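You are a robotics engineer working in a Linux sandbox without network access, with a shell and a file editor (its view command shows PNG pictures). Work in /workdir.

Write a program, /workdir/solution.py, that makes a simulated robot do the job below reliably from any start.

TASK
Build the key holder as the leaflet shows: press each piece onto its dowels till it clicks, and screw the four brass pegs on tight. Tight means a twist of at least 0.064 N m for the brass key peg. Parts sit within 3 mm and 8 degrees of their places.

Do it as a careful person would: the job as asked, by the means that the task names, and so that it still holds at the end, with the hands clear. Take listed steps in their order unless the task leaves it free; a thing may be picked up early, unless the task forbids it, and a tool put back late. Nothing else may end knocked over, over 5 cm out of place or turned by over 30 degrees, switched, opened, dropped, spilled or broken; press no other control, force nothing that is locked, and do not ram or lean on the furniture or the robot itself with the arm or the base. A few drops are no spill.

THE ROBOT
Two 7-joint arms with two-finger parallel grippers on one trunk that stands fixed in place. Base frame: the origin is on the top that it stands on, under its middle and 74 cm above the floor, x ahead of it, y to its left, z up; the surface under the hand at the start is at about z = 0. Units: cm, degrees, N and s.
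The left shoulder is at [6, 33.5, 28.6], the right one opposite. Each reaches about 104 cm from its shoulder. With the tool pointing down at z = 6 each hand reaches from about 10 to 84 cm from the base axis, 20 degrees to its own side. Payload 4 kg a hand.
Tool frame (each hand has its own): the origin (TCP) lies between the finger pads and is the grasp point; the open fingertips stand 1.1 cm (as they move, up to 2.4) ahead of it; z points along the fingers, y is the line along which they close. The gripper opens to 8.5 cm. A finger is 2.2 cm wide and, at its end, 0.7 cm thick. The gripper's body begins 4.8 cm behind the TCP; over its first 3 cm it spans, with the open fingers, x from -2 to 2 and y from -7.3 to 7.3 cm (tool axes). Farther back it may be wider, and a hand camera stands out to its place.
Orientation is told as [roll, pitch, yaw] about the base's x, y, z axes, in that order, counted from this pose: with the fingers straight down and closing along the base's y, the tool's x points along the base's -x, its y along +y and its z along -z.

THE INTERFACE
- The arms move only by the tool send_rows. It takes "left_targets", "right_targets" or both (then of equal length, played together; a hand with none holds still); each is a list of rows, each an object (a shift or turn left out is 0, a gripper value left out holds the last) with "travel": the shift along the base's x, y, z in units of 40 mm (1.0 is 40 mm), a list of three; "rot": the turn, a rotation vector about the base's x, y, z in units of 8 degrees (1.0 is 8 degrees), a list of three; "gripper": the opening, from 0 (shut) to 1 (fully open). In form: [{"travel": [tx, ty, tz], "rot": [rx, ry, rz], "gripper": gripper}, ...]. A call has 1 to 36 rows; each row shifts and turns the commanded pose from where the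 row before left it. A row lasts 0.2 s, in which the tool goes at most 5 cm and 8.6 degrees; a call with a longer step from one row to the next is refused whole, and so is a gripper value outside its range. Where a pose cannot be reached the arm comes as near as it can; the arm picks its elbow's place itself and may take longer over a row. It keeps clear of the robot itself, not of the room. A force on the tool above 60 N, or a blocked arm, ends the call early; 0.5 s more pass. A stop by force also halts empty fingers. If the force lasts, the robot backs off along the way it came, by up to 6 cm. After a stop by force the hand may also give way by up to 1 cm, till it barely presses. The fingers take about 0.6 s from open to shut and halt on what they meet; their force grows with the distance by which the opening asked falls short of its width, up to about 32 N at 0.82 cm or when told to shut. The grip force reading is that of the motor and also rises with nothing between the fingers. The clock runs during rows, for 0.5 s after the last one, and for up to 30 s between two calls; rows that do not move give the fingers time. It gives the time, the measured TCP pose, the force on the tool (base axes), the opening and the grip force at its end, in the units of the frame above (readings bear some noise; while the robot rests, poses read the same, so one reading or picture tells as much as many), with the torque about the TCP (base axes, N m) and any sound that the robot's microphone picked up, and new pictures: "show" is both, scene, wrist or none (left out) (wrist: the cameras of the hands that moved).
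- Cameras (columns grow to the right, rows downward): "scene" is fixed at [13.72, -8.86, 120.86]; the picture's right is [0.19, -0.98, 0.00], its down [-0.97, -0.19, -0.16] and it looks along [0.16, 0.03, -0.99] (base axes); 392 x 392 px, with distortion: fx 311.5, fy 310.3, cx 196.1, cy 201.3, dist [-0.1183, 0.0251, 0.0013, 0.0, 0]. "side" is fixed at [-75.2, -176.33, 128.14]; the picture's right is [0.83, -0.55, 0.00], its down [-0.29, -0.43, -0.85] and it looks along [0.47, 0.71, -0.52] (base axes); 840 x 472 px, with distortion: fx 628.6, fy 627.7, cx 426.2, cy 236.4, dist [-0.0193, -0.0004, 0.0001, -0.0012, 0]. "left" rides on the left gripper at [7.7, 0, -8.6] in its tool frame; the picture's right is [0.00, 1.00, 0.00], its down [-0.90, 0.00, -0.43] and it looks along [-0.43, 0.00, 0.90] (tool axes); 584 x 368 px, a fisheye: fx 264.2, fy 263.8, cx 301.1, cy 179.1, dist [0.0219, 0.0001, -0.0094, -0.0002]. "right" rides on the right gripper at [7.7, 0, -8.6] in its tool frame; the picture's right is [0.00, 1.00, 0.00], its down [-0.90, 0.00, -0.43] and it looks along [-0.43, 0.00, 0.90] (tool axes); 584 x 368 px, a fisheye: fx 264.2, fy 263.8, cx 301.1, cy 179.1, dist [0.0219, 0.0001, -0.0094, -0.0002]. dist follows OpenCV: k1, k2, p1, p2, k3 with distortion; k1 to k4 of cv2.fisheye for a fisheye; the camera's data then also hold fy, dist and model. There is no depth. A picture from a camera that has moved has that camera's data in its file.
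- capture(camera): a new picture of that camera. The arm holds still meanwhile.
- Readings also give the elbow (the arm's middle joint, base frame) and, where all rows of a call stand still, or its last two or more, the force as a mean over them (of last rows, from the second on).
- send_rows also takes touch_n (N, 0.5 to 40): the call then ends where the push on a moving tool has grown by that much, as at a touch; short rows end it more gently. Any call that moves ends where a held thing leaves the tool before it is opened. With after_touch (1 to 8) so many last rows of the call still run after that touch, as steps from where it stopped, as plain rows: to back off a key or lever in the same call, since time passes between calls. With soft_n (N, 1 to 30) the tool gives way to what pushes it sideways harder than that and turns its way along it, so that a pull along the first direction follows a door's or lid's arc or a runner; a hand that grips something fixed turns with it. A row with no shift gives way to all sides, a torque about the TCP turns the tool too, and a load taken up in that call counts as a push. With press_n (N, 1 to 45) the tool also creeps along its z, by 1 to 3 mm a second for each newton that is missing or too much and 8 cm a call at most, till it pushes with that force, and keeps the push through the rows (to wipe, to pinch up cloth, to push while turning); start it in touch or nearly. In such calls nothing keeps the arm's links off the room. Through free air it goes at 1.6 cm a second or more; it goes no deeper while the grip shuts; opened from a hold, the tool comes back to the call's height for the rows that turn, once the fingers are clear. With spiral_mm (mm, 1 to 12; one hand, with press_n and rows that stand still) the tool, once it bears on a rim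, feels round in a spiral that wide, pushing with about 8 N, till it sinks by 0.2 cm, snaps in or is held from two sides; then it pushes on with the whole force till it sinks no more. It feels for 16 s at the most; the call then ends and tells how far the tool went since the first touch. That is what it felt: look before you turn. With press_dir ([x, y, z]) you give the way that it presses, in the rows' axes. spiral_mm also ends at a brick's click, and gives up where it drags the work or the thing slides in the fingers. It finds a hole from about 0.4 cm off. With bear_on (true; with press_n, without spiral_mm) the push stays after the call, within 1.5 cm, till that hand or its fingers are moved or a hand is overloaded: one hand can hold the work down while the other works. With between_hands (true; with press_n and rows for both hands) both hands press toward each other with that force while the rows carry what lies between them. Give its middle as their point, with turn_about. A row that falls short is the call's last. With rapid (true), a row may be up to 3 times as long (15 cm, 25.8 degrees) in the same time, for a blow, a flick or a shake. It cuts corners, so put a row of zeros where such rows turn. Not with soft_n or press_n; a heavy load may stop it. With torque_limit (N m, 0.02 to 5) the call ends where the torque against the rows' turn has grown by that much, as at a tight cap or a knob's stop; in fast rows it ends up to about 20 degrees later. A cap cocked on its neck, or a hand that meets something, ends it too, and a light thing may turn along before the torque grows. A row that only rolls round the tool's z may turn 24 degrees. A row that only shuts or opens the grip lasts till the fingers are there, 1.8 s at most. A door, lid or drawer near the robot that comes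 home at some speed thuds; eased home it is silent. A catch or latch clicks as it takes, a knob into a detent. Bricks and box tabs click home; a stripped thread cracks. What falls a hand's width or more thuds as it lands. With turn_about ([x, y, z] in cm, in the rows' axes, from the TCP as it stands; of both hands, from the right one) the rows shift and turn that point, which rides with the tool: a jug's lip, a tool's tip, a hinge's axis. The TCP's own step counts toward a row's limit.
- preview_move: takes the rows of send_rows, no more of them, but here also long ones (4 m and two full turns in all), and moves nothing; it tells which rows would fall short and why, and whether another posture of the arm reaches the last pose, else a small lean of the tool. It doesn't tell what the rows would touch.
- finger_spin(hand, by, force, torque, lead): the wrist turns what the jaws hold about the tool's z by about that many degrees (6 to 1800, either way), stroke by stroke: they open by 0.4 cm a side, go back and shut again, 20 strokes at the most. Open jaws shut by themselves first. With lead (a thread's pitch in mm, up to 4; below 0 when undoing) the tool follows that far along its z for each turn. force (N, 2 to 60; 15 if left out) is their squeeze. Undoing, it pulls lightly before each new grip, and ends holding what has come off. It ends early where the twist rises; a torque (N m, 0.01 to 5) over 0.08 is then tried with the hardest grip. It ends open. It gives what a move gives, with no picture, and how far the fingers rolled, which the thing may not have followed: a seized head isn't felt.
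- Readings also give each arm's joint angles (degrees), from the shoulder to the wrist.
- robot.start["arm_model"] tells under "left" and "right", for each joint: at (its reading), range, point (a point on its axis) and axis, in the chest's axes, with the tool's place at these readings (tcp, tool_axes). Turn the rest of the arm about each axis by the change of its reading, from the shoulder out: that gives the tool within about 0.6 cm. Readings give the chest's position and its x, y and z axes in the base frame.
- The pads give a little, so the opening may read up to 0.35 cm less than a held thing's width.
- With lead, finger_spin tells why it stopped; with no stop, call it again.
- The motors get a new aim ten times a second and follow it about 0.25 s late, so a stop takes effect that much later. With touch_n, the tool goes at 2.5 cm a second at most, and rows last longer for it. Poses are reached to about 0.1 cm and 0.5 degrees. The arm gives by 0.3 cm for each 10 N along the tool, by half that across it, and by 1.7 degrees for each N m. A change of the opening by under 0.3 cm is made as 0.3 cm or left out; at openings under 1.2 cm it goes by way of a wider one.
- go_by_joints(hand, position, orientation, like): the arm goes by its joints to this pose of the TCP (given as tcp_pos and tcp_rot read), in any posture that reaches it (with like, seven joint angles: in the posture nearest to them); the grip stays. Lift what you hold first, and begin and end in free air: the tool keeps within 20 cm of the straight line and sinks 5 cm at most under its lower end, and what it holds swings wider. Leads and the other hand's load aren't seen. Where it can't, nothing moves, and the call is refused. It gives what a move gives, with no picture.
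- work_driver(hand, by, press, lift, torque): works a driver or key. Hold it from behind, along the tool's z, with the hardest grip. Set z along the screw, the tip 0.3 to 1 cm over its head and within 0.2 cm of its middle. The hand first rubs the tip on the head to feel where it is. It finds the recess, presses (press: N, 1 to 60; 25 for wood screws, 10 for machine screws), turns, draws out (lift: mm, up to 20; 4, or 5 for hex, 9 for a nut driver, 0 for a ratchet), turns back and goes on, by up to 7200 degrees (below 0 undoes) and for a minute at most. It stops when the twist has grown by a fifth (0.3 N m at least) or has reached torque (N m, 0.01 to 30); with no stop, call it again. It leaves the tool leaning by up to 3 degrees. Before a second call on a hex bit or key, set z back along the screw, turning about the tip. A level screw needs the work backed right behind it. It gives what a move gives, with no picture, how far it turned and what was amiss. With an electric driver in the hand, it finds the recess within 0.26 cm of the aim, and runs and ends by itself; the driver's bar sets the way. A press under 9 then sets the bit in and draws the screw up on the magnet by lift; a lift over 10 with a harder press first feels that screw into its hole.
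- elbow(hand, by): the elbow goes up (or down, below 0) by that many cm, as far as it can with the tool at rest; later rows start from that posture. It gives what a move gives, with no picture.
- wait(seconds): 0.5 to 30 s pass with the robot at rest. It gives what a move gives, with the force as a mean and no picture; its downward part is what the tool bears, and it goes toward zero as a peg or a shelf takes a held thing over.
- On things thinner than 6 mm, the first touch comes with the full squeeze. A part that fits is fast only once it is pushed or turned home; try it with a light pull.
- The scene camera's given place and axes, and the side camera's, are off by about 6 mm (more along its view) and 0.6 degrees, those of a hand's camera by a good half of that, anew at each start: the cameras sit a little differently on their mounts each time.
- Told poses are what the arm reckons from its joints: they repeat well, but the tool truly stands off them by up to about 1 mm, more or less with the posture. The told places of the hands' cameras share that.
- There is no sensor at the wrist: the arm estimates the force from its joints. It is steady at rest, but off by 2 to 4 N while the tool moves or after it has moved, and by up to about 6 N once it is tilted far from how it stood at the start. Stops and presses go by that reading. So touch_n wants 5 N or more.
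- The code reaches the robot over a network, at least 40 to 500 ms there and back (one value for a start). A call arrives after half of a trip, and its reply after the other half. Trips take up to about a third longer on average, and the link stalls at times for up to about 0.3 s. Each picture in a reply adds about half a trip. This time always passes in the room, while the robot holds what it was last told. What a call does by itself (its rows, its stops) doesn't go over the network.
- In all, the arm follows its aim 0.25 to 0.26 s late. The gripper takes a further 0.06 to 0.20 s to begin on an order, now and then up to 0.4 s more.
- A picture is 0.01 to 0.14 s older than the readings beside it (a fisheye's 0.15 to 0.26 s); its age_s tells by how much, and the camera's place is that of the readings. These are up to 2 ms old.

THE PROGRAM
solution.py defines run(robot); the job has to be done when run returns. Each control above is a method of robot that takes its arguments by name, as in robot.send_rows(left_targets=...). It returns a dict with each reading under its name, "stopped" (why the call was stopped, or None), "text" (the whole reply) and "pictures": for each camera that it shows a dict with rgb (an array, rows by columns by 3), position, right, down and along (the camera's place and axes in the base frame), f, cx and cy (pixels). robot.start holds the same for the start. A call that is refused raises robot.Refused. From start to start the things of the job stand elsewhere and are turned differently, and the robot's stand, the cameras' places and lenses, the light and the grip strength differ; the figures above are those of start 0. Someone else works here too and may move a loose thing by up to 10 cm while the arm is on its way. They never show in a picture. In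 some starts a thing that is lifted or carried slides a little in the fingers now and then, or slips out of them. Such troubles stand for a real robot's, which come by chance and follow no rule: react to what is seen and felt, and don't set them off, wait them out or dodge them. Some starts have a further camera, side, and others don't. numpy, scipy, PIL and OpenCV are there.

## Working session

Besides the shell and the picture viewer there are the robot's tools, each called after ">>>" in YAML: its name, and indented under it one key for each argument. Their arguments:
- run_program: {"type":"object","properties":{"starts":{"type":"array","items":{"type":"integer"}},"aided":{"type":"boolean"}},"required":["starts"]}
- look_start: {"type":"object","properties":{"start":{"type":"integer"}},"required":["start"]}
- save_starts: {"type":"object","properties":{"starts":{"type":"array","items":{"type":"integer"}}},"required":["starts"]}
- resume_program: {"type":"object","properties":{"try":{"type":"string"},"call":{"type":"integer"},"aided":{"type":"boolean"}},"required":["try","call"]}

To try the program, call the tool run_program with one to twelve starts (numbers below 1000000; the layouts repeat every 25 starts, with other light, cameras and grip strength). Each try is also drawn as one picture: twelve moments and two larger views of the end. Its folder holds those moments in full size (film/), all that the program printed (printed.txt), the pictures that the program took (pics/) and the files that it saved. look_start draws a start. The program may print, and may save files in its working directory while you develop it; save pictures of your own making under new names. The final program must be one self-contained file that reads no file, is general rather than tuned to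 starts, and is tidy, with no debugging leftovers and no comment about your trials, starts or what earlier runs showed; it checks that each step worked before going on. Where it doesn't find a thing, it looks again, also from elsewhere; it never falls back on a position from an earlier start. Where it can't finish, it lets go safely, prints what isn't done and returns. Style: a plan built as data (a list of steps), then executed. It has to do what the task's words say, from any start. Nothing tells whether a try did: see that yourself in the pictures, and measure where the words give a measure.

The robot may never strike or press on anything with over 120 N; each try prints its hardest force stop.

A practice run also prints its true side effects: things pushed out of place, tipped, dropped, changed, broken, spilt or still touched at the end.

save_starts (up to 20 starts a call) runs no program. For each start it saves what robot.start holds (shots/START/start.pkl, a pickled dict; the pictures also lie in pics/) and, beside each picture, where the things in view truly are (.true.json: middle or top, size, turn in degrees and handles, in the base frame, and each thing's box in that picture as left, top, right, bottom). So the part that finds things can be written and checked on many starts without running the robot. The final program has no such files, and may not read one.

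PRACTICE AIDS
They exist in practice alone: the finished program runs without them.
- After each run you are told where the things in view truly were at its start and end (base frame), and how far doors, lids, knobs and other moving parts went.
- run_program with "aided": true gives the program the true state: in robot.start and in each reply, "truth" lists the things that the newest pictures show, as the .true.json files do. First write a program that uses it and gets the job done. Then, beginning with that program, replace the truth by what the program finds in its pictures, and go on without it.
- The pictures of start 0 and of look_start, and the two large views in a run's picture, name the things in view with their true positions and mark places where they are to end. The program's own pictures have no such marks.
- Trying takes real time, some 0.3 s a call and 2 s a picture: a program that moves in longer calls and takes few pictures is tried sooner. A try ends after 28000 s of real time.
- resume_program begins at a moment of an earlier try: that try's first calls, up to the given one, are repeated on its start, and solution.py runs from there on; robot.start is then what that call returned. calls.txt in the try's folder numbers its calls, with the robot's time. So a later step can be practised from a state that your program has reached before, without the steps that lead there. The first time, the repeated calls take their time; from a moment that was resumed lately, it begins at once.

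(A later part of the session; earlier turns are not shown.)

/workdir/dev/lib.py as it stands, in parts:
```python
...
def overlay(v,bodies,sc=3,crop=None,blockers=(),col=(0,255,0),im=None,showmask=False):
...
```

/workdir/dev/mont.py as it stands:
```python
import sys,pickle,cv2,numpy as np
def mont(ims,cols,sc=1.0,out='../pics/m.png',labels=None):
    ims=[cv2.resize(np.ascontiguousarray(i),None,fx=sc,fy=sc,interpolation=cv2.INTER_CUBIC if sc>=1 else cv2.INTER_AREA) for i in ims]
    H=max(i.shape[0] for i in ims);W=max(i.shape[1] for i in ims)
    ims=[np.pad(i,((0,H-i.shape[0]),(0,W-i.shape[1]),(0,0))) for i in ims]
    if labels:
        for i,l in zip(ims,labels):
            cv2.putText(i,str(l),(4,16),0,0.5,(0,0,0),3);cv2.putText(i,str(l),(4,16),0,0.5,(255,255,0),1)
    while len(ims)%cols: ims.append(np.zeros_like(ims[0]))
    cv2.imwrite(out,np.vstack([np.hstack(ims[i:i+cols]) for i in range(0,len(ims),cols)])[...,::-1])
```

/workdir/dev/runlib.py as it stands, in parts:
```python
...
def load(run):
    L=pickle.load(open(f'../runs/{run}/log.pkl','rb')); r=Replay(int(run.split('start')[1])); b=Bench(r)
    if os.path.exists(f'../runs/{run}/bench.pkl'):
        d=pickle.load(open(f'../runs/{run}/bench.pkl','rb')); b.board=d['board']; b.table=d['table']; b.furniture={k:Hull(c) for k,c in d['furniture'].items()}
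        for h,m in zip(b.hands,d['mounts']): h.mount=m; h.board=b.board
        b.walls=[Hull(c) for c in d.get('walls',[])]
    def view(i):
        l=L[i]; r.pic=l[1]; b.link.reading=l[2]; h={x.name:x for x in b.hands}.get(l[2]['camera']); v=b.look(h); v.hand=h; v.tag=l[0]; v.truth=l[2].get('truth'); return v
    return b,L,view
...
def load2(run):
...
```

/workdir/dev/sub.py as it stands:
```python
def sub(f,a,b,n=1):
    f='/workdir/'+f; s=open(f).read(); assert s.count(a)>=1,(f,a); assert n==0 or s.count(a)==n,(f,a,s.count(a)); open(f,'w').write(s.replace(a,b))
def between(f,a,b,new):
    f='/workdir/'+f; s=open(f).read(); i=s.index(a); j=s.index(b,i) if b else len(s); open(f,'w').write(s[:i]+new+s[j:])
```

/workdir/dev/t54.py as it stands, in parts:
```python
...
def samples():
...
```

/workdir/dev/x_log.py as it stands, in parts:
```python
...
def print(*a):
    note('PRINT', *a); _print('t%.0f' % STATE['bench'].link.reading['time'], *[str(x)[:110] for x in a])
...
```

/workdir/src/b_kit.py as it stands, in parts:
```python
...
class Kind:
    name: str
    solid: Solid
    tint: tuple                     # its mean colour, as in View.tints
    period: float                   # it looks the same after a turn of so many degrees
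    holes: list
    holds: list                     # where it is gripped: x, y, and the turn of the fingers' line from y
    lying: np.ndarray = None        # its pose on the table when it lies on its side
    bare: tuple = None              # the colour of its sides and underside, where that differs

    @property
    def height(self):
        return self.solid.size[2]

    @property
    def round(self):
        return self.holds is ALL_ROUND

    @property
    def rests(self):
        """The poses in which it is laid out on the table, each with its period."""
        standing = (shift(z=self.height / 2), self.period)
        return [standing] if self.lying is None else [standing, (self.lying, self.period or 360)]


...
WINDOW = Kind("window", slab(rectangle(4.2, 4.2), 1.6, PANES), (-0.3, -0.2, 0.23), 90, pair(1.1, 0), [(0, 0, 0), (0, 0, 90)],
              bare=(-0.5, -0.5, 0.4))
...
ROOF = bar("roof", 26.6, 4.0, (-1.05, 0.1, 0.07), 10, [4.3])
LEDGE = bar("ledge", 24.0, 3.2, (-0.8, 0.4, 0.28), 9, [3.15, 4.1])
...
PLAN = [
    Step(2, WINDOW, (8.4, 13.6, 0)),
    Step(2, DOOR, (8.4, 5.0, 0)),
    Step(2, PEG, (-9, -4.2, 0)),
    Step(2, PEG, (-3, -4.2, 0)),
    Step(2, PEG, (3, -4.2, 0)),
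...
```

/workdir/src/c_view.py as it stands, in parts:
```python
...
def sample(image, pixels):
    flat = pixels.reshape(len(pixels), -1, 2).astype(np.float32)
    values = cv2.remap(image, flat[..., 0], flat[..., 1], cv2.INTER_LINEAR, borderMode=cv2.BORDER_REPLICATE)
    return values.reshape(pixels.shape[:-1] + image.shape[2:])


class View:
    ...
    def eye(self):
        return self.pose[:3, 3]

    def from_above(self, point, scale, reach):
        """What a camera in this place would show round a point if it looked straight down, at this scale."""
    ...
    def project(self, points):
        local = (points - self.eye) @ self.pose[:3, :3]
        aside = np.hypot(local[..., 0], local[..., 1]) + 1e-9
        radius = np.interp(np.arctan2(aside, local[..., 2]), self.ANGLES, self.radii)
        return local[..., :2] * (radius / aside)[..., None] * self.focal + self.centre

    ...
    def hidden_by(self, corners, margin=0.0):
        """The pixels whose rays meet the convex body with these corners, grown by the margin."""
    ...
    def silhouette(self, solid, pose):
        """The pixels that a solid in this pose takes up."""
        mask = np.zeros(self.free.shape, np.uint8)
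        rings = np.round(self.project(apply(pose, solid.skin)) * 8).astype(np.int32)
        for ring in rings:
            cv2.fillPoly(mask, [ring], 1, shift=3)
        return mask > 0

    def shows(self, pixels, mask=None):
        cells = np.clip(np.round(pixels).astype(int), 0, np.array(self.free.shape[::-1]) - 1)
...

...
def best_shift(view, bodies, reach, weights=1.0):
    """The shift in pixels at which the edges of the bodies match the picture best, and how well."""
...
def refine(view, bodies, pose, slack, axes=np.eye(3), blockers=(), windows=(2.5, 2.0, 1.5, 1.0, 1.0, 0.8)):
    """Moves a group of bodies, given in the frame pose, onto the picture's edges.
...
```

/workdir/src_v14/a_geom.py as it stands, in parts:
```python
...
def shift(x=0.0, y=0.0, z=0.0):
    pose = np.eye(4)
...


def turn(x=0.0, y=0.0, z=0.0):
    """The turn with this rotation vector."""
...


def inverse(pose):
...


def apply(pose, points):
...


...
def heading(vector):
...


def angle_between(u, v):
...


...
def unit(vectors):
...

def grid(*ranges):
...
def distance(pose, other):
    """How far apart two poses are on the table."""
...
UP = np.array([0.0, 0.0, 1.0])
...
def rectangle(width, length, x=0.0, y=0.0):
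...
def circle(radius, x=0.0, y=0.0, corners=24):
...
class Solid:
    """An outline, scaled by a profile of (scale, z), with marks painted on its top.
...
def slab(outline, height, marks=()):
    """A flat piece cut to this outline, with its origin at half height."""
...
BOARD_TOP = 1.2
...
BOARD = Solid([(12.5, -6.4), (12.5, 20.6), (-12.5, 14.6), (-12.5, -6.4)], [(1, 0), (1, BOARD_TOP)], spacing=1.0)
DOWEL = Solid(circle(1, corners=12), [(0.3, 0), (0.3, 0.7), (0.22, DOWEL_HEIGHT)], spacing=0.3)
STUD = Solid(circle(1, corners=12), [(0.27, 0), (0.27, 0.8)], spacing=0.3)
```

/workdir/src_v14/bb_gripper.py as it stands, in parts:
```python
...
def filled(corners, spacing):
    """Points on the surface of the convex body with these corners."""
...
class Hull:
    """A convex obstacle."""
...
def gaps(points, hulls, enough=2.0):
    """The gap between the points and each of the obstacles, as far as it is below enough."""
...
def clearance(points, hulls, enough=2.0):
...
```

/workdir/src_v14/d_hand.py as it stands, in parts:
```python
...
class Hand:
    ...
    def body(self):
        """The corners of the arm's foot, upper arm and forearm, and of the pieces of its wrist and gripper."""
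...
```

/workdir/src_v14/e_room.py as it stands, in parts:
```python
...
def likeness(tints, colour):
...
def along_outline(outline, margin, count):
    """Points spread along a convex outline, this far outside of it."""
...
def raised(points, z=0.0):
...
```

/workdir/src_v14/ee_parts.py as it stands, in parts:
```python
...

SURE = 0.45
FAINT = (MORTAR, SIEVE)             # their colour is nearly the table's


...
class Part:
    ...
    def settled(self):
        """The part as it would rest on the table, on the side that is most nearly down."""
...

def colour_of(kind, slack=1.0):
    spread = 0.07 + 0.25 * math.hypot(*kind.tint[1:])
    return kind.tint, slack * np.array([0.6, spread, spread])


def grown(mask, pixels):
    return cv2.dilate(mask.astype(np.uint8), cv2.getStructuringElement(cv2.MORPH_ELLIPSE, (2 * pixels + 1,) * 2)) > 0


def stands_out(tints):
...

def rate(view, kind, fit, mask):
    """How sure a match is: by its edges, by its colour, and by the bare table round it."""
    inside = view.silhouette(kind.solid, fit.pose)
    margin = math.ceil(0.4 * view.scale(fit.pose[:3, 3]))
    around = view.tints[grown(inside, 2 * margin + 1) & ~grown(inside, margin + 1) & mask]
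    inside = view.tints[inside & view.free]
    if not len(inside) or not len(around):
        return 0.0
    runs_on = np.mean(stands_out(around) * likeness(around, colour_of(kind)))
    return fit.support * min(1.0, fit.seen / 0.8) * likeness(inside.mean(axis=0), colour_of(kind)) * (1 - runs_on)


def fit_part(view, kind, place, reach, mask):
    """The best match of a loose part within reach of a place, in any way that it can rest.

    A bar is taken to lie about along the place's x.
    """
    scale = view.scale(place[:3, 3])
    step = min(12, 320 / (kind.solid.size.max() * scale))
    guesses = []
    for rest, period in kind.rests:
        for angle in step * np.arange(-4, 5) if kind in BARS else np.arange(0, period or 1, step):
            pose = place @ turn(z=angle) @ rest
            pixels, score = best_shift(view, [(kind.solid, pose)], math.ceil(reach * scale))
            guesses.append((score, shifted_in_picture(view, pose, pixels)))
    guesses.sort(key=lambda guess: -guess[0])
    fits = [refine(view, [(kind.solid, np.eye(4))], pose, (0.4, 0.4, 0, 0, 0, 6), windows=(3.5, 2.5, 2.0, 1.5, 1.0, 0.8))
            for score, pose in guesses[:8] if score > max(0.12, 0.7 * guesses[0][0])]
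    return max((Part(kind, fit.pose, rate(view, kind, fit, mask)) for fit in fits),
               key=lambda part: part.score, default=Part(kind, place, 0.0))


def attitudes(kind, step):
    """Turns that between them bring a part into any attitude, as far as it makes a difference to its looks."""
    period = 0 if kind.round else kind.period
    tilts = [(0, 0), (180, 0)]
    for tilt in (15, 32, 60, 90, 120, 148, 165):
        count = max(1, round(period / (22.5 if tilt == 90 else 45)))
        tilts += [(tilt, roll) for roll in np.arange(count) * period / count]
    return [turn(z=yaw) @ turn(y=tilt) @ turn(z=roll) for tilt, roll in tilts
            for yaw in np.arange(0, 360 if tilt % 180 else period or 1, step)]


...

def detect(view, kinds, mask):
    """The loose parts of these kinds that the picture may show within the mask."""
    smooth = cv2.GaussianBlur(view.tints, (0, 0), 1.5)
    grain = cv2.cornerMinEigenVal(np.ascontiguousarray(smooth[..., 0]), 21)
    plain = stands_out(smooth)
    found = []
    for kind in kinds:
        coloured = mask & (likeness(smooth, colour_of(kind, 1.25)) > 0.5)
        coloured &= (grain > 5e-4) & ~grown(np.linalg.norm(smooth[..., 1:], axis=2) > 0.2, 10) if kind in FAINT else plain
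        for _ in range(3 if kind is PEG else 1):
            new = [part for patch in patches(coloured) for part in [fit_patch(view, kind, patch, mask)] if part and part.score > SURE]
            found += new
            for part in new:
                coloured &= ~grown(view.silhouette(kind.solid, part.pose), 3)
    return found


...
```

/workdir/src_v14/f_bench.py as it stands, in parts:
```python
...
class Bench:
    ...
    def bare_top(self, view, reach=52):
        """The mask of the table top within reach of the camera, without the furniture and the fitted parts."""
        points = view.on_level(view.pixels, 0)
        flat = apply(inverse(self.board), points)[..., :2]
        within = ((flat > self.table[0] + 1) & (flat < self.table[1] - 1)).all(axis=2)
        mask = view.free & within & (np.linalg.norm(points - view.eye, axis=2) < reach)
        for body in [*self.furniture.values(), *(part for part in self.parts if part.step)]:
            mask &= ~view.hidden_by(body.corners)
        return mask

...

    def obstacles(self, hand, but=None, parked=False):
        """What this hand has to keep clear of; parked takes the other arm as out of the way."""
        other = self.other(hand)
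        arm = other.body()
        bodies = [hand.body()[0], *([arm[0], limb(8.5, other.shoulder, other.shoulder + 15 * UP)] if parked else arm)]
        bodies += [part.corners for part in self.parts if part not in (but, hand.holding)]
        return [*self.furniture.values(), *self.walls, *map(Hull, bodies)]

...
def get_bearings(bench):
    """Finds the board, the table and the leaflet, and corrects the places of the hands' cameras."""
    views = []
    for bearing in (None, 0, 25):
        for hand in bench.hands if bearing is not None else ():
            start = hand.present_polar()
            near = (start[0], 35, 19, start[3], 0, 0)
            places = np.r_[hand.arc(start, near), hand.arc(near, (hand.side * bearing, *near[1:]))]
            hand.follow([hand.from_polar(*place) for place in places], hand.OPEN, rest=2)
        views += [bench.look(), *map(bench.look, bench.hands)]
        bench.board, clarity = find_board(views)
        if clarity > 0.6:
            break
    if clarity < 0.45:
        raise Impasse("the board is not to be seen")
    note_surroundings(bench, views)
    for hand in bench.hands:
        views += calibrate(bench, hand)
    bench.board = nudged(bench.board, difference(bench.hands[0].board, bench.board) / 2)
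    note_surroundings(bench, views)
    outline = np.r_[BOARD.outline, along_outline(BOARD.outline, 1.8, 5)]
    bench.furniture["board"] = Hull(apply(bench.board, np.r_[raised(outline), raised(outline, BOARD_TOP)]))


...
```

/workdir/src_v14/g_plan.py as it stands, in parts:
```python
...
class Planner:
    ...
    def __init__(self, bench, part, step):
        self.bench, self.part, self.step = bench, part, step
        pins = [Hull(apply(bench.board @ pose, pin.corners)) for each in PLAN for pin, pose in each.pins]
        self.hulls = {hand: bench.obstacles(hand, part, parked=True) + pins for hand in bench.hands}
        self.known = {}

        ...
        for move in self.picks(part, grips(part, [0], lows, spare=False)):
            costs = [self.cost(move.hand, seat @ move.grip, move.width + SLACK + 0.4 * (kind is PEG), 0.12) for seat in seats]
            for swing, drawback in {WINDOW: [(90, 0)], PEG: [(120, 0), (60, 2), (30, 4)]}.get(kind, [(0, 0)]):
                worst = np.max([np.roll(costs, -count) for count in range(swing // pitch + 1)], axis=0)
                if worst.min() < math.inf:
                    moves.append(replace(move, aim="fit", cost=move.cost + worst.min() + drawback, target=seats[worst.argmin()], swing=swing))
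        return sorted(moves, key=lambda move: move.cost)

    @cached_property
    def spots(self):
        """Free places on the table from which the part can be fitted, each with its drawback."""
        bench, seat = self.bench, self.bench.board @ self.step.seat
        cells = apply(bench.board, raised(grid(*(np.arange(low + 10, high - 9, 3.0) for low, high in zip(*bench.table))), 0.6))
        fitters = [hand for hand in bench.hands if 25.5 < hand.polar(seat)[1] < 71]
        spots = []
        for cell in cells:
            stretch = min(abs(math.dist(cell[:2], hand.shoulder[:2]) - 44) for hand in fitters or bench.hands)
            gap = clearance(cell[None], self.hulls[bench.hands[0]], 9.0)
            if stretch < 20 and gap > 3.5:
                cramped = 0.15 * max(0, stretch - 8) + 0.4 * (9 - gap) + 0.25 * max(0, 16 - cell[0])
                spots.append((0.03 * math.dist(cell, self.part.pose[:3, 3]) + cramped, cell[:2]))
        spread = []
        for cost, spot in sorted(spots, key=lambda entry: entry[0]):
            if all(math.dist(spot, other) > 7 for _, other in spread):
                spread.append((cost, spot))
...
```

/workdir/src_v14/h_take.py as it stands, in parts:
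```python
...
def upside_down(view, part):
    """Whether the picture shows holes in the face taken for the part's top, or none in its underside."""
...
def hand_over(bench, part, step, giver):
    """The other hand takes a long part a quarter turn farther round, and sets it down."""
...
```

```bash
cd /workdir; cat > /tmp/ed2.py <<'EOF'
import sys; sys.path.insert(0,'/workdir/dev')
from sub import *
sub('src/a_geom.py','''STUD = Solid(circle(1, corners=12), [(0.27, 0), (0.27, 0.8)], spacing=0.3)
''','''STUD = Solid(circle(1, corners=12), [(0.27, 0), (0.27, 0.8)], spacing=0.3)
BATTENS = [apply(shift(x, y, 0.55) @ turn(z=angle), slab(rectangle(length, 1.6), 1.1).corners)
           for x, y, angle, length in ((-13.3, 3.6, 90, 17), (13.3, 3.6, 90, 17), (0, -7.2, 0, 20), (-0.3, 18.4, 13.5, 16))]
''')
sub('src/b_kit.py','''    @property
    def rests(self):''','''    @cached_property
    def surface(self):
        return filled(self.solid.corners, 0.6)

    @property
    def rests(self):''')
between('src/ee_parts.py','def colour_of(','def grown(','''def colour_of(kind, slack=1.0, fallen=False):
    tints = np.array([kind.tint, fallen and kind.bare or kind.tint])
    spread = 0.07 + 0.25 * math.hypot(*kind.tint[1:])
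    return tints.mean(axis=0), slack * (1.3 if fallen else 1) * np.array([0.6, spread, spread]) + np.ptp(tints, axis=0) / 2


''')
between('src/ee_parts.py','def rate(','def fit_part(','''def rate(view, kind, fit, mask, fallen=False):
    """The part that a match shows, and how sure that is: by its edges, by its colour, and by the bare table round it."""
    inside, colour = view.silhouette(kind.solid, fit.pose), colour_of(kind, fallen=fallen)
    margin = math.ceil(0.4 * view.scale(fit.pose[:3, 3]))
    around = view.tints[grown(inside, 2 * margin + 1) & ~grown(inside, margin + 1) & mask]
    inside = view.tints[inside & view.free]
    runs_on = (stands_out(around) * likeness(around, colour)).sum() / (len(around) + 30)
    score = fit.support * min(1.0, fit.seen / 0.8) * likeness(inside.mean(axis=0), colour) * (1 - runs_on) if len(inside) else 0.0
    return Part(kind, fit.pose, score, fallen=fallen)


''')
sub('src/ee_parts.py','''    return max((Part(kind, fit.pose, rate(view, kind, fit, mask)) for fit in fits),
               key=lambda part: part.score, default=Part(kind, place, 0.0))''','''    return surest([Part(kind, place, 0.0), *(rate(view, kind, fit, mask) for fit in fits)])''')
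sub('src/ee_parts.py','''def colour_of(''','''def surest(parts):
    return max(parts, key=lambda part: part.score)


def colour_of(''')
between('src/ee_parts.py','def attitudes(','def detect(','''def attitudes(kind, yaw):
    """Turns that between them bring a part into any attitude. The longest bars stay about level and near this yaw."""
    if kind in (ROOF, LEDGE):
        return [turn(z=yaw + by) @ turn(y=pitch) @ turn(x=roll) for by, pitch, roll in grid(range(-39, 40, 3), range(-12, 13, 4), range(0, 180, 30))]
    period = 0 if kind.round else kind.period
    tilts = [(0, 0), (180, 0)]
    for tilt in (15, 32, 60, 90, 120, 148, 165):
        count = max(1, round(period / (22.5 if tilt == 90 else 45)))
        tilts += [(tilt, roll) for roll in np.arange(count) * period / count]
    return [turn(z=yaw + by) @ turn(y=tilt) @ turn(z=roll) for tilt, roll in tilts for by in range(0, 360 if tilt % 180 else period or 1, 12)]


def landed(view, kind, pose, ground, slack):
    """The pose moved along the line of sight, by about the slack, so that the part touches the table or a hull of the ground."""
    points, ray = apply(pose, kind.surface), view.eye - pose[:3, 3]
    ground = [hull for hull, gap in zip(ground, gaps(points, ground, 4.0)) if gap < 4]

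    def misfit(step):
        gap = min(clearance(points + step, ground), points[:, 2].min() + step[2])
        return (gap / 0.15) ** 2 + (step[2] / slack) ** 2

    return shift(*min(np.linspace(-2, 3, 31)[:, None] * slack * ray / ray[2], key=misfit)) @ pose


def fit_fallen(view, kind, place, reach, mask, ground):
    """The best match of a part within reach of a place, where it may be any way up and lie on the ground's hulls."""
    bodies, scale = [(kind.solid, np.eye(4))], 5.0
    middle, pixels = place[:3, 3], math.ceil(reach * scale)
    small = view.from_above(middle, scale, reach + kind.solid.size.max() / 2 + 3)
    coloured = view.free * likeness(cv2.GaussianBlur(view.tints, (0, 0), 0.4 * view.scale(middle)), colour_of(kind, 1.25, True))
    weights = cv2.getRectSubPix(sample(0.2 + coloured.astype(np.float32), small.source), (2 * pixels + 1,) * 2, small.project(middle))
    guesses = []
    for attitude in attitudes(kind, heading(place[:3, 0])):
        moved, score = best_shift(small, [(kind.solid, shift(*middle) @ attitude)], pixels, weights)
        guesses.append((score, shift(*middle + (*moved * (1, -1) / scale, 0)) @ attitude))
    parts = []
    for _, pose in sorted(guesses, key=lambda guess: -guess[0])[:20]:
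        pose = refine(small, bodies, landed(view, kind, pose, ground, 1.5), (0.6, 0.6, 0.8, 12, 12, 8), windows=(2.0, 1.5, 1.5, 1.0)).pose
        parts.append(rate(view, kind, refine(view, bodies, pose, (0.3, 0.3, 0.6, 6, 6, 4), windows=WIDE), mask, True))
    free = surest(parts)
    fits = [refine(view, bodies, landed(view, kind, pose, ground, 0.6), (0.2, 0.2, 0, 0, 0, 4), windows=WIDE)
            for pose in (free.pose, shift(z=free.pose[2, 3] - free.settled.pose[2, 3]) @ free.settled.pose)]
    tilted, level = (rate(view, kind, fit, mask, True) for fit in fits)
    return replace(level if level.score > free.score - 0.07 else tilted if tilted.score > free.score - 0.15 else free, score=free.score)


''')
sub('src/ee_parts.py','windows=(3.5, 2.5, 2.0, 1.5, 1.0, 0.8))','windows=WIDE)')
sub('src/ee_parts.py','''SURE = 0.45
''','''SURE = 0.45
WIDE = (3.5, 2.5, 2.0, 1.5, 1.0, 0.8)
''')
sub('src/f_bench.py','''    outline = np.r_[BOARD.outline, along_outline(BOARD.outline, 1.8, 5)]
    bench.furniture["board"] = Hull(apply(bench.board, np.r_[raised(outline), raised(outline, BOARD_TOP)]))
''','''    bench.furniture += [Hull(apply(bench.board, corners)) for corners in (BOARD.corners, *BATTENS)]
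''') if 0 else None
sub('src/f_bench.py','''    outline = np.r_[BOARD.outline, along_outline(BOARD.outline, 1.8, 5)]
    bench.furniture["board"] = Hull(apply(bench.board, np.r_[raised(outline), raised(outline, BOARD_TOP)]))
''','''    bench.furniture.update({("board", index): Hull(apply(bench.board, corners)) for index, corners in enumerate([BOARD.corners, *BATTENS])})
''')
sub('src/f_bench.py','''    def obstacles(self''','''    @cached_property
    def pins(self):
        return [Hull(apply(self.board @ pose, pin.corners)) for step in PLAN for pin, pose in step.pins]

    def ground(self, but=None):
        """What a fallen part may lie on."""
        return [*self.furniture.values(), *self.pins, *(Hull(part.corners) for part in self.parts if part is not but)]

    def obstacles(self''')
sub('src/f_bench.py','mask &= ~view.hidden_by(body.corners)','mask &= ~view.hidden_by(body.corners, 0.2)')
sub('src/g_plan.py','''        pins = [Hull(apply(bench.board @ pose, pin.corners)) for each in PLAN for pin, pose in each.pins]
        self.hulls = {hand: bench.obstacles(hand, part, parked=True) + pins for hand in bench.hands}''','''        self.hulls = {hand: bench.obstacles(hand, part, parked=True) + bench.pins for hand in bench.hands}''')
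sub('dev/runlib.py','''        for h,m in zip(b.hands,d['mounts'])''','''        if b.furniture.pop('board',None): b.furniture.update({("board", index): Hull(apply(b.board, corners)) for index, corners in enumerate([BOARD.corners, *BATTENS])})
        for h,m in zip(b.hands,d['mounts'])''')
EOF
python /tmp/ed2.py
cat > dev/t55.py <<'EOF'
from t54 import *
S=samples()
for run,i,P in (('013_start2',21,(37.6,-7.2,2.5,15)),('012_start0',21,(43.6,-41,2.1,90)),('012_start0',22,(43.6,-41,2.1,90))):
    b,L,view=load2(run); S.append((run,b,view,i,WINDOW,dict(centre=P[:3],tilt=P[3]),'far'))
ims=[];lab=[]; rng=np.random.default_rng(0)
for run,b,view,i,k,t,tag in S:
    v=view(i); P=np.array(t['centre']); r=v.scale(P)*4.6
    if not v.shows(v.project(P)[None])[0]: continue
    b.parts=[p for p in b.parts if p.kind is not k]
    e,reach,z=(6,9,1.5) if tag=='far' else (.7,2,P[2])
    t0=time.time(); p=fit_fallen(v,k,shift(*(P[:2]+rng.uniform(-e,e,2)),z),reach,b.bare_top(v),b.ground())
    ud=upside_down(v,p); a=angle_between(p.pose[:3,2],UP)
    print(run[-1],i,tag,k.name[:6],'%.1fs'%(time.time()-t0),'s%.2f'%p.score,(p.pose[:3,3]-P).round(1),round(180-a if ud else a),t.get('tilt'))
    ims.append(overlay(v,[(k.solid,p.pose)],sc=90/r,crop=(P,r))); lab.append('%s:%d %.2f'%(run[-1],i,p.score))
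mont(ims,10,labels=lab)
EOF
cat > /tmp/ed3.py <<'EOF'
import sys; sys.path.insert(0,'/workdir/dev')
from sub import *
between('src/h_take.py','def upside_down(','def hand_over(','''def upside_down(view, part):
    """Whether the picture shows holes in the face taken for the part's top, or none in its underside."""
    kind, facing = part.kind, unit(apply(inverse(part.pose), view.eye))[2]

    def lightness(points, percent):
        pixels = view.project(apply(part.pose, raised(points, math.copysign(kind.height / 2, facing))))
        return np.percentile(sample(view.tints[..., 0], pixels), percent) if view.shows(pixels).all() else math.nan

    holes = kind.holes + [(y, x) for x, y in kind.holes if kind is WINDOW]
    darker = np.array([lightness(circle(0.12, *hole, 8), 50) - lightness(circle(0.55, *hole, 16), 15) for hole in holes])
    return abs(facing) > 0.4 and np.isfinite(darker).any() and (darker < -0.2).any() == (facing > 0)


''')
EOF
python /tmp/ed3.py; cd dev; timeout 560 python t55.py 014_start3,014_start6 2>&1 | tail -32
```

```text
3 50 far door 4.4s s0.90 [-0.1  0.1  0.2] 168 167
3 51 near door 1.0s s0.88 [-0.1 -0.1 -0.2] 167 167
3 52 near door 1.0s s0.80 [-0.1  0.1  0.1] 167 167
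3 54 far sieve 0.9s s0.95 [-0.3  0.3  0.1] 36 0
3 55 near sieve 0.6s s0.75 [-0.1  0.1 -0. ] 0 0
3 56 near sieve 0.7s s0.86 [-0.1  0.1  0. ] 0 0
6 20 far window 2.9s s0.75 [ 0.1 -0.1  0. ] 10 13
6 21 near window 0.9s s0.82 [ 0.  -0.2 -0.1] 12 13
6 22 near window 1.0s s0.83 [-0.1 -0.  -0.1] 11 13
6 24 far door 4.4s s0.91 [-0.3 -0.1  0.3] 6 0
6 25 near door 1.1s s0.86 [ 0.  -0.1  0.1] 2 0
6 26 near door 1.1s s0.82 [ 0.  -0.2  0.1] 2 0
6 28 far sieve 0.9s s0.89 [0. 0. 0.] 0 0
6 29 near sieve 0.5s s0.59 [-0.  0.  0.] 0 0
6 30 near sieve 0.6s s0.75 [-0.   0.1 -0. ] 0 0
6 32 far pestle 4.0s s0.85 [-0.1 -0.  -0.1] 90 90
6 33 near pestle 1.0s s0.77 [-0.3  0.1 -0.5] 91 90
6 34 near pestle 1.0s s0.80 [-0.3 -0.4 -0.3] 92 90
6 37 near pot 1.3s s0.97 [ 0.1  0.3 -0. ] 90 90
6 41 far mortar 8.9s s0.62 [0.3 0.8 1. ] 86 90
6 42 near mortar 1.5s s0.52 [-0.1 -0.   0. ] 90 90
6 44 far stove 10.0s s0.88 [-0.2  0.2 -0.8] 178 180
6 45 near stove 1.7s s0.89 [-0.1 -0.2  0. ] 178 180
6 46 near stove 1.8s s0.88 [-0.2 -0.  -0.1] 179 180
6 48 far shelf 3.2s s0.64 [0.6 0.  0.6] 0 90
6 49 near shelf 0.9s s0.84 [-0.1 -0.  -0. ] 90 90
2 21 far window 2.8s s0.73 [-0.2 -1.6  1. ] 51 15
0 21 far window 2.7s s0.89 [ 0.1 -0.1  0.1] 89 90
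0 22 far window 2.6s s0.89 [ 0.  0. -0.] 90 90
```

```bash
cd /workdir/dev; cat > t57.py <<'EOF'
from runlib import *
import lib
G=lib.__dict__; _rate=G['rate']; last={}
def rate(view,kind,fit,mask,fallen=False):
    p=_rate(view,kind,fit,mask,fallen); ins=view.tints[view.silhouette(kind.solid,fit.pose)&view.free]
    p.info='sup %.2f seen %.2f col %.2f %s'%(fit.support,fit.seen,likeness(ins.mean(axis=0),colour_of(kind,fallen=fallen)),ins.mean(axis=0).round(2)) if len(ins) else ''
    return p
G['rate']=rate
ims=[];lab=[]
for run in sys.argv[1].split(','):
    b,L,view=load2(run)
    for i,l in enumerate(L):
        if l[0]=='sight':
            v=view(i); h=v.hand; p=min((p for p in b.parts if not p.step),key=lambda p:distance(p.pose,h.pose)-0.3*p.kind.solid.size.max())
            s=fit_part(v,p.kind,shift(*p.pose[:2,3])@turn(z=heading(p.pose[:3,0])),1.5,b.bare_top(v))
            if s.score<0.66:
                print(run,i,p.kind.name,'%.2f'%s.score,getattr(s,'info',''))
                r=v.scale(p.pose[:3,3])*4.6; ims.append(overlay(v,[(p.kind.solid,s.pose)],sc=110/r,crop=(p.pose[:3,3],r))); lab.append('%s:%d %.2f'%(run[-1],i,s.score))
mont(ims,8,labels=lab)
EOF
timeout 560 python t57.py 013_start1,013_start2,013_start3,013_start4,012_start1,014_start6
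```

```text
013_start4 49 pestle 0.40 sup 0.67 seen 1.00 col 0.60 [-0.57  0.15  0.06]
013_start4 51 pestle 0.41 sup 0.62 seen 1.00 col 0.67 [-0.6   0.15  0.06]
013_start4 60 pestle 0.46 sup 0.67 seen 1.00 col 0.68 [-0.59  0.15  0.06]
013_start4 81 roof 0.65 sup 0.74 seen 0.81 col 0.87 [-0.73  0.06  0.04]
013_start4 83 roof 0.65 sup 0.78 seen 0.83 col 0.95 [-0.72  0.08  0.05]
013_start4 89 ledge 0.59 sup 0.76 seen 1.00 col 0.78 [-0.36  0.37  0.22]
012_start1 32 brass peg 0.64 sup 0.64 seen 1.00 col 1.00 [-0.4   0.26  0.65]
012_start1 33 brass peg 0.00 sup 0.20 seen 1.00 col 0.01 [-0.4   0.07  0.17]
012_start1 34 brass peg 0.65 sup 0.65 seen 1.00 col 1.00 [-0.62  0.28  0.65]
012_start1 74 pestle 0.62 sup 0.63 seen 1.00 col 1.00 [-0.86  0.22  0.11]
014_start6 31 pestle 0.54 sup 0.67 seen 1.00 col 0.81 [-0.65  0.16  0.06]
014_start6 38 mortar 0.00 
014_start6 40 mortar 0.47 sup 0.50 seen 1.00 col 1.00 [-0.31  0.03  0.01]
```

View /workdir/pics/m.png

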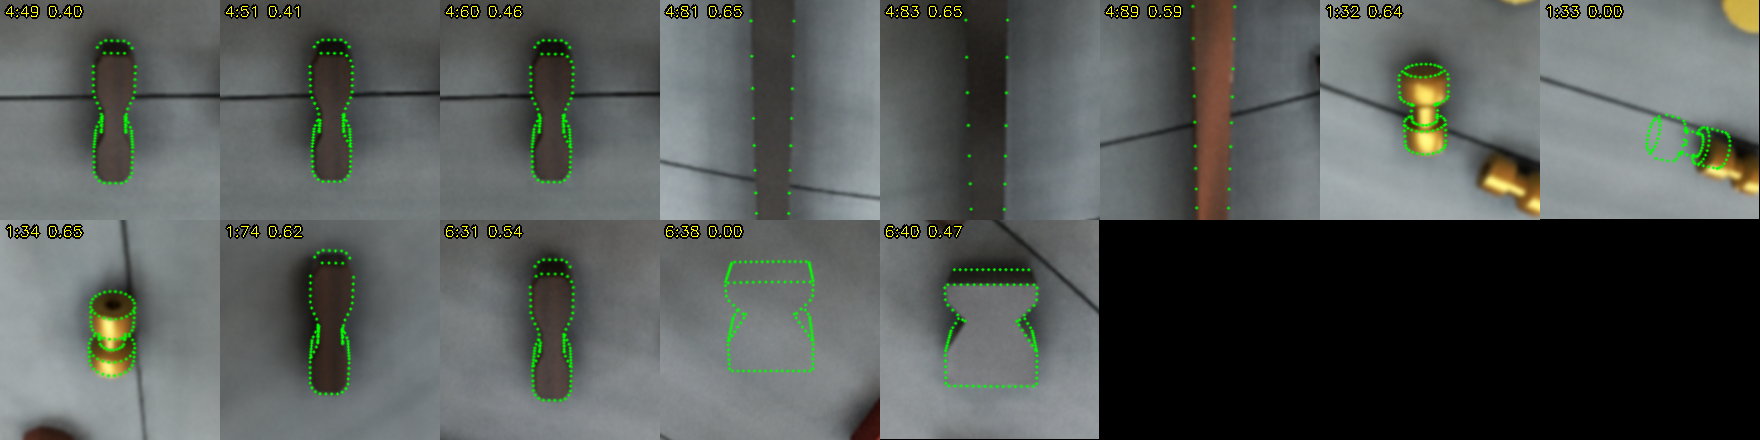

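```bash
cd /workdir/runs; grep -h "seated" 013_start*/notes.txt 012_start1/notes.txt | awk '{print $5,$6,$7,$8,$9,$10,$11,$12,$13}' | tr '\n' ';' | cut -c1-2500; echo; grep -h -A14 "take roof fit\|take ledge fit\|take shelf" 013_start4/notes.txt | cut -c1-200 | tail -50
```

```text
True 0.94/1.00 [-0. -0.04 -0.08 -0. -0. 0.48] ;True 0.87/1.00 [-0.05 -0. 0.01 0. -0. -0.2 ];True 0.91/1.00 [-0.07 -0.01 -0.12 -0. -0. -0.71] ;True 0.90/1.00 [-0.04 -0. -0.06 0. -0. 0.35] ;True 0.76/1.00 [-0.08 0.15 0.05 0. 0. -0.02] ;True 0.83/1.00 [-0.01 -0.06 -0.12 0. -0. 0.28] ;True 0.79/1.00 [-0.01 -0.03 -0.06 0. 0. 0.03] ;True 0.79/1.00 [ 0.01 -0.01 -0.02 0. 0. -0.02];True 0.82/1.00 [-0.04 0. -0.1 -0. 0. 0.05] ;True 0.80/1.00 [-0.07 0. -0.13 0. -0. -0.05] ;True 0.88/1.00 [ 0.01 -0.06 -0.14 0. -0. -0.77];True 0.91/0.84 [ 0.04 -0. -0.04 0. 0. 0.37];True 0.86/1.00 [-0.08 0.03 -0.14 0. -0. -0.06] ;True 0.91/0.85 [-0. 0.02 0.01 0. 0. -0.02] ;False 0.88/0.98 [ 0. -0.02 -0.53 -0. 0. -0.07];

1544 c703 p85   set down
1556 c708 p86   sight roof True [-1.31  0.53  0.  ]
1556 c708 p86 take roof fit right at [ 40.18 -17.56   2.  ] r38 t221 l0 w1.40 -> [42.31  5.91  3.2 ] t124 c4.2
1562 c713 p86   grip w1.41 F30
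1562 c714 p86 PREVIEW right hand would fall short: row 7 (row 7: joint 6, 7 at its end (1 is at the shoulder); short by 1.9 cm and 9.0 degrees; another posture of the arm reaches the last pose)
1562 c715 p86 PREVIEW right hand would fall short: row 10 (row 10: joint 6, 7 at its end (1 is at the shoulder); short by 5.4 cm and 0.0 degrees; another posture of the arm reaches the last pose)
1562 c716 p86 PREVIEW right hand would fall short: row 9 (row 9: joint 6, 7 at its end (1 is at the shoulder); short by 5.3 cm and 0.0 degrees; another posture of the arm reaches the last pose)
1562 c717 p86 PREVIEW right hand would fall short: row 7, 8 (row 7: joint 6, 7 at its end (1 is at the shoulder); short by 2.0 cm and 10.0 degrees; another posture of the arm reaches the last pose)
1562 c718 p86 PREVIEW right hand would fall short: row 10, 11 (row 10: joint 6, 7 at its end (1 is at the shoulder); short by 5.7 cm and 0.0 degrees; another posture of the arm reaches the last pose)
1562 c719 p86 PREVIEW right hand would fall short: row 10, 11 (row 10: joint 6, 7 at its end (1 is at the shoulder); short by 5.6 cm and 0.0 degrees; another posture of the arm reaches the last pose)
1562 c720 p86 PREVIEW right hand would fall short: row 10, 11, 12, 13, 14 (row 10: joint 6, 7 at its end (1 is at the shoulder); short by 1.1 cm and 8.0 degrees; another posture of the arm reaches the
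1562 c720 p86 PRINT Trying again, as the right hand finds no free way.
1575 c727 p86   set down
1589 c733 p87   sight roof True [-0.21  0.08  0.  ]
1589 c733 p87 take roof fit left at [ 41.27 -18.01   2.  ] r61 t73 l0 w1.40 -> [42.31  5.91  3.2 ] t316 c4.6
1593 c736 p87   grip w1.41 F30
1606 c742 p88   line_up held [-0.1   0.03 -0.    0.    0.    0.12] miss [ 0.13  0.09  1.14 -0.09  0.14  0.04]
1606 c742 p88     fits ['0.81/0.53', '0.77/0.54', '0.79/0.53', '0.76/0.54', '0.79/0.50', '0.76/0.60', '0.80/0.76']
1613 c747 p88   lower h-0.02 F [-1.1, 2.1, 1.6]
1615 c748 p88 HEARD snap
1615 c748 p88   press {'press_n': 14, 'spiral_mm': 2.5} went [0.03 0.06 0.12] 0.10 F [-0.5, 1.6, -0.9] : SANK
1615 c748 p88   engage True
1617 c751 p89   seated True 0.91/0.85 [-0.    0.02  0.01  0.    0.   -0.02]
1624 c754 p90   sight ledge True [-0.07 -0.11  0.  ]
1624 c754 p90 take ledge fit left at [36.93 24.91  1.6 ] r36 t178 l0 w1.40 -> [25.51  5.93  2.8 ] t148 c1.6
1629 c757 p90   grip w1.41 F30
1636 c762 p91   line_up held [ 0.06  0.22  0.    0.   -0.   -0.06] miss [-0.13 -0.07  1.13  0.52 -0.09  0.36]
1636 c762 p91     fits ['0.75/0.50', '0.71/0.59', '0.78/0.58', '0.72/0.59', '0.83/0.52', '0.77/0.62', '0.85/0.55']
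1645 c768 p91   lower h0.04 F [0.1, 0.9, 3.2]
1647 c769 p91 HEARD snap
1647 c769 p91   press {'press_n': 14, 'spiral_mm': 2.5} went [0.01 0.   0.11] 0.10 F [-0.2, 0.8, -1.2] : SANK
1647 c769 p91   engage True
1649 c772 p92   seated False 0.88/0.98 [ 0.   -0.02 -0.53 -0.    0.   -0.07]
1649 c772 p92 PRINT The ledge may not be home (True).
1663 c777 p93   sight shelf True [ 0.11  0.42 -0.  ]
1663 c777 p93 take shelf hand over right at [21.45 35.68  0.7 ] r71 t266 l0 w2.60 c7.8
1668 c780 p93   grip w2.58 F30
1668 c781 p93 PREVIEW right hand would fall short: row 7 (row 7: joint 6, 7 at its end (1 is at the shoulder); short by 0.4 cm and 1.0 degrees; another posture of the arm reaches the last pose)
1668 c782 p93 PREVIEW right hand would fall short: row 9, 10 (row 9: joint 6, 7 at its end (1 is at the shoulder); short by 0.8 cm and 3.0 degrees; another posture of the arm reaches the last pose)
1668 c783 p93 PREVIEW right hand would fall short: row 8 (row 8: joint 6, 7 at its end (1 is at the shoulder); short by 0.6 cm and 1.0 degrees; another posture of the arm reaches the last pose)
1668 c784 p93 PREVIEW right hand would fall short: row 13 (row 13: joint 6, 7 at its end (1 is at the shoulder); short by 0.8 cm and 0.0 degrees; another posture of the arm reaches the last pose)
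1668 c785 p93 PREVIEW right hand would fall short: row 10, 11 (row 10: joint 6, 7 at its end (1 is at the shoulder); short by 0.6 cm and 2.0 degrees; another posture of the arm reaches the last pose)
1668 c786 p93 PREVIEW right hand would fall short: row 7 (row 7: joint 6, 7 at its end (1 is at the shoulder); short by 0.6 cm and 2.0 degrees; another posture of the arm reaches the last pose)
1668 c787 p93 PREVIEW right hand would fall short: row 10 (row 10: joint 6, 7 at its end (1 is at the shoulder); short by 1.0 cm and 0.0 degrees; another posture of the arm reaches the last pose)
1668 c788 p93 PREVIEW right hand would fall short: row 8 (row 8: joint 6, 7 at its end (1 is at the shoulder); short by 0.9 cm and 2.0 degrees; another posture of the arm reaches the last pose)
1668 c789 p93 PREVIEW right hand would fall short: row 13 (row 13: joint 6, 7 at its end (1 is at the shoulder); short by 1.0 cm and 0.0 degrees; another posture of the arm reaches the last pose)
1668 c790 p93 PREVIEW right hand would fall short: row 11 (row 11: joint 6, 7 at its end (1 is at the shoulder); short by 1.2 cm and 0.0 degrees; another posture of the arm reaches the last pose)
1668 c791 p93 PREVIEW right hand would fall short: row 7, 8 (row 7: joint 6, 7 at its end (1 is at the shoulder); short by 2.9 cm and 10.0 degrees; another posture of the arm reaches the last pose)
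1668 c792 p93 PREVIEW right hand would fall short: row 10, 11 (row 10: joint 6, 7 at its end (1 is at the shoulder); short by 4.5 cm and 20.0 degrees; another posture of the arm reaches the last pose)
1668 c793 p93 PREVIEW right hand would fall short: row 8, 9 (row 8: joint 6, 7 at its end (1 is at the shoulder); short by 6.0 cm and 19.0 degrees; another posture of the arm reaches the last pose)
```

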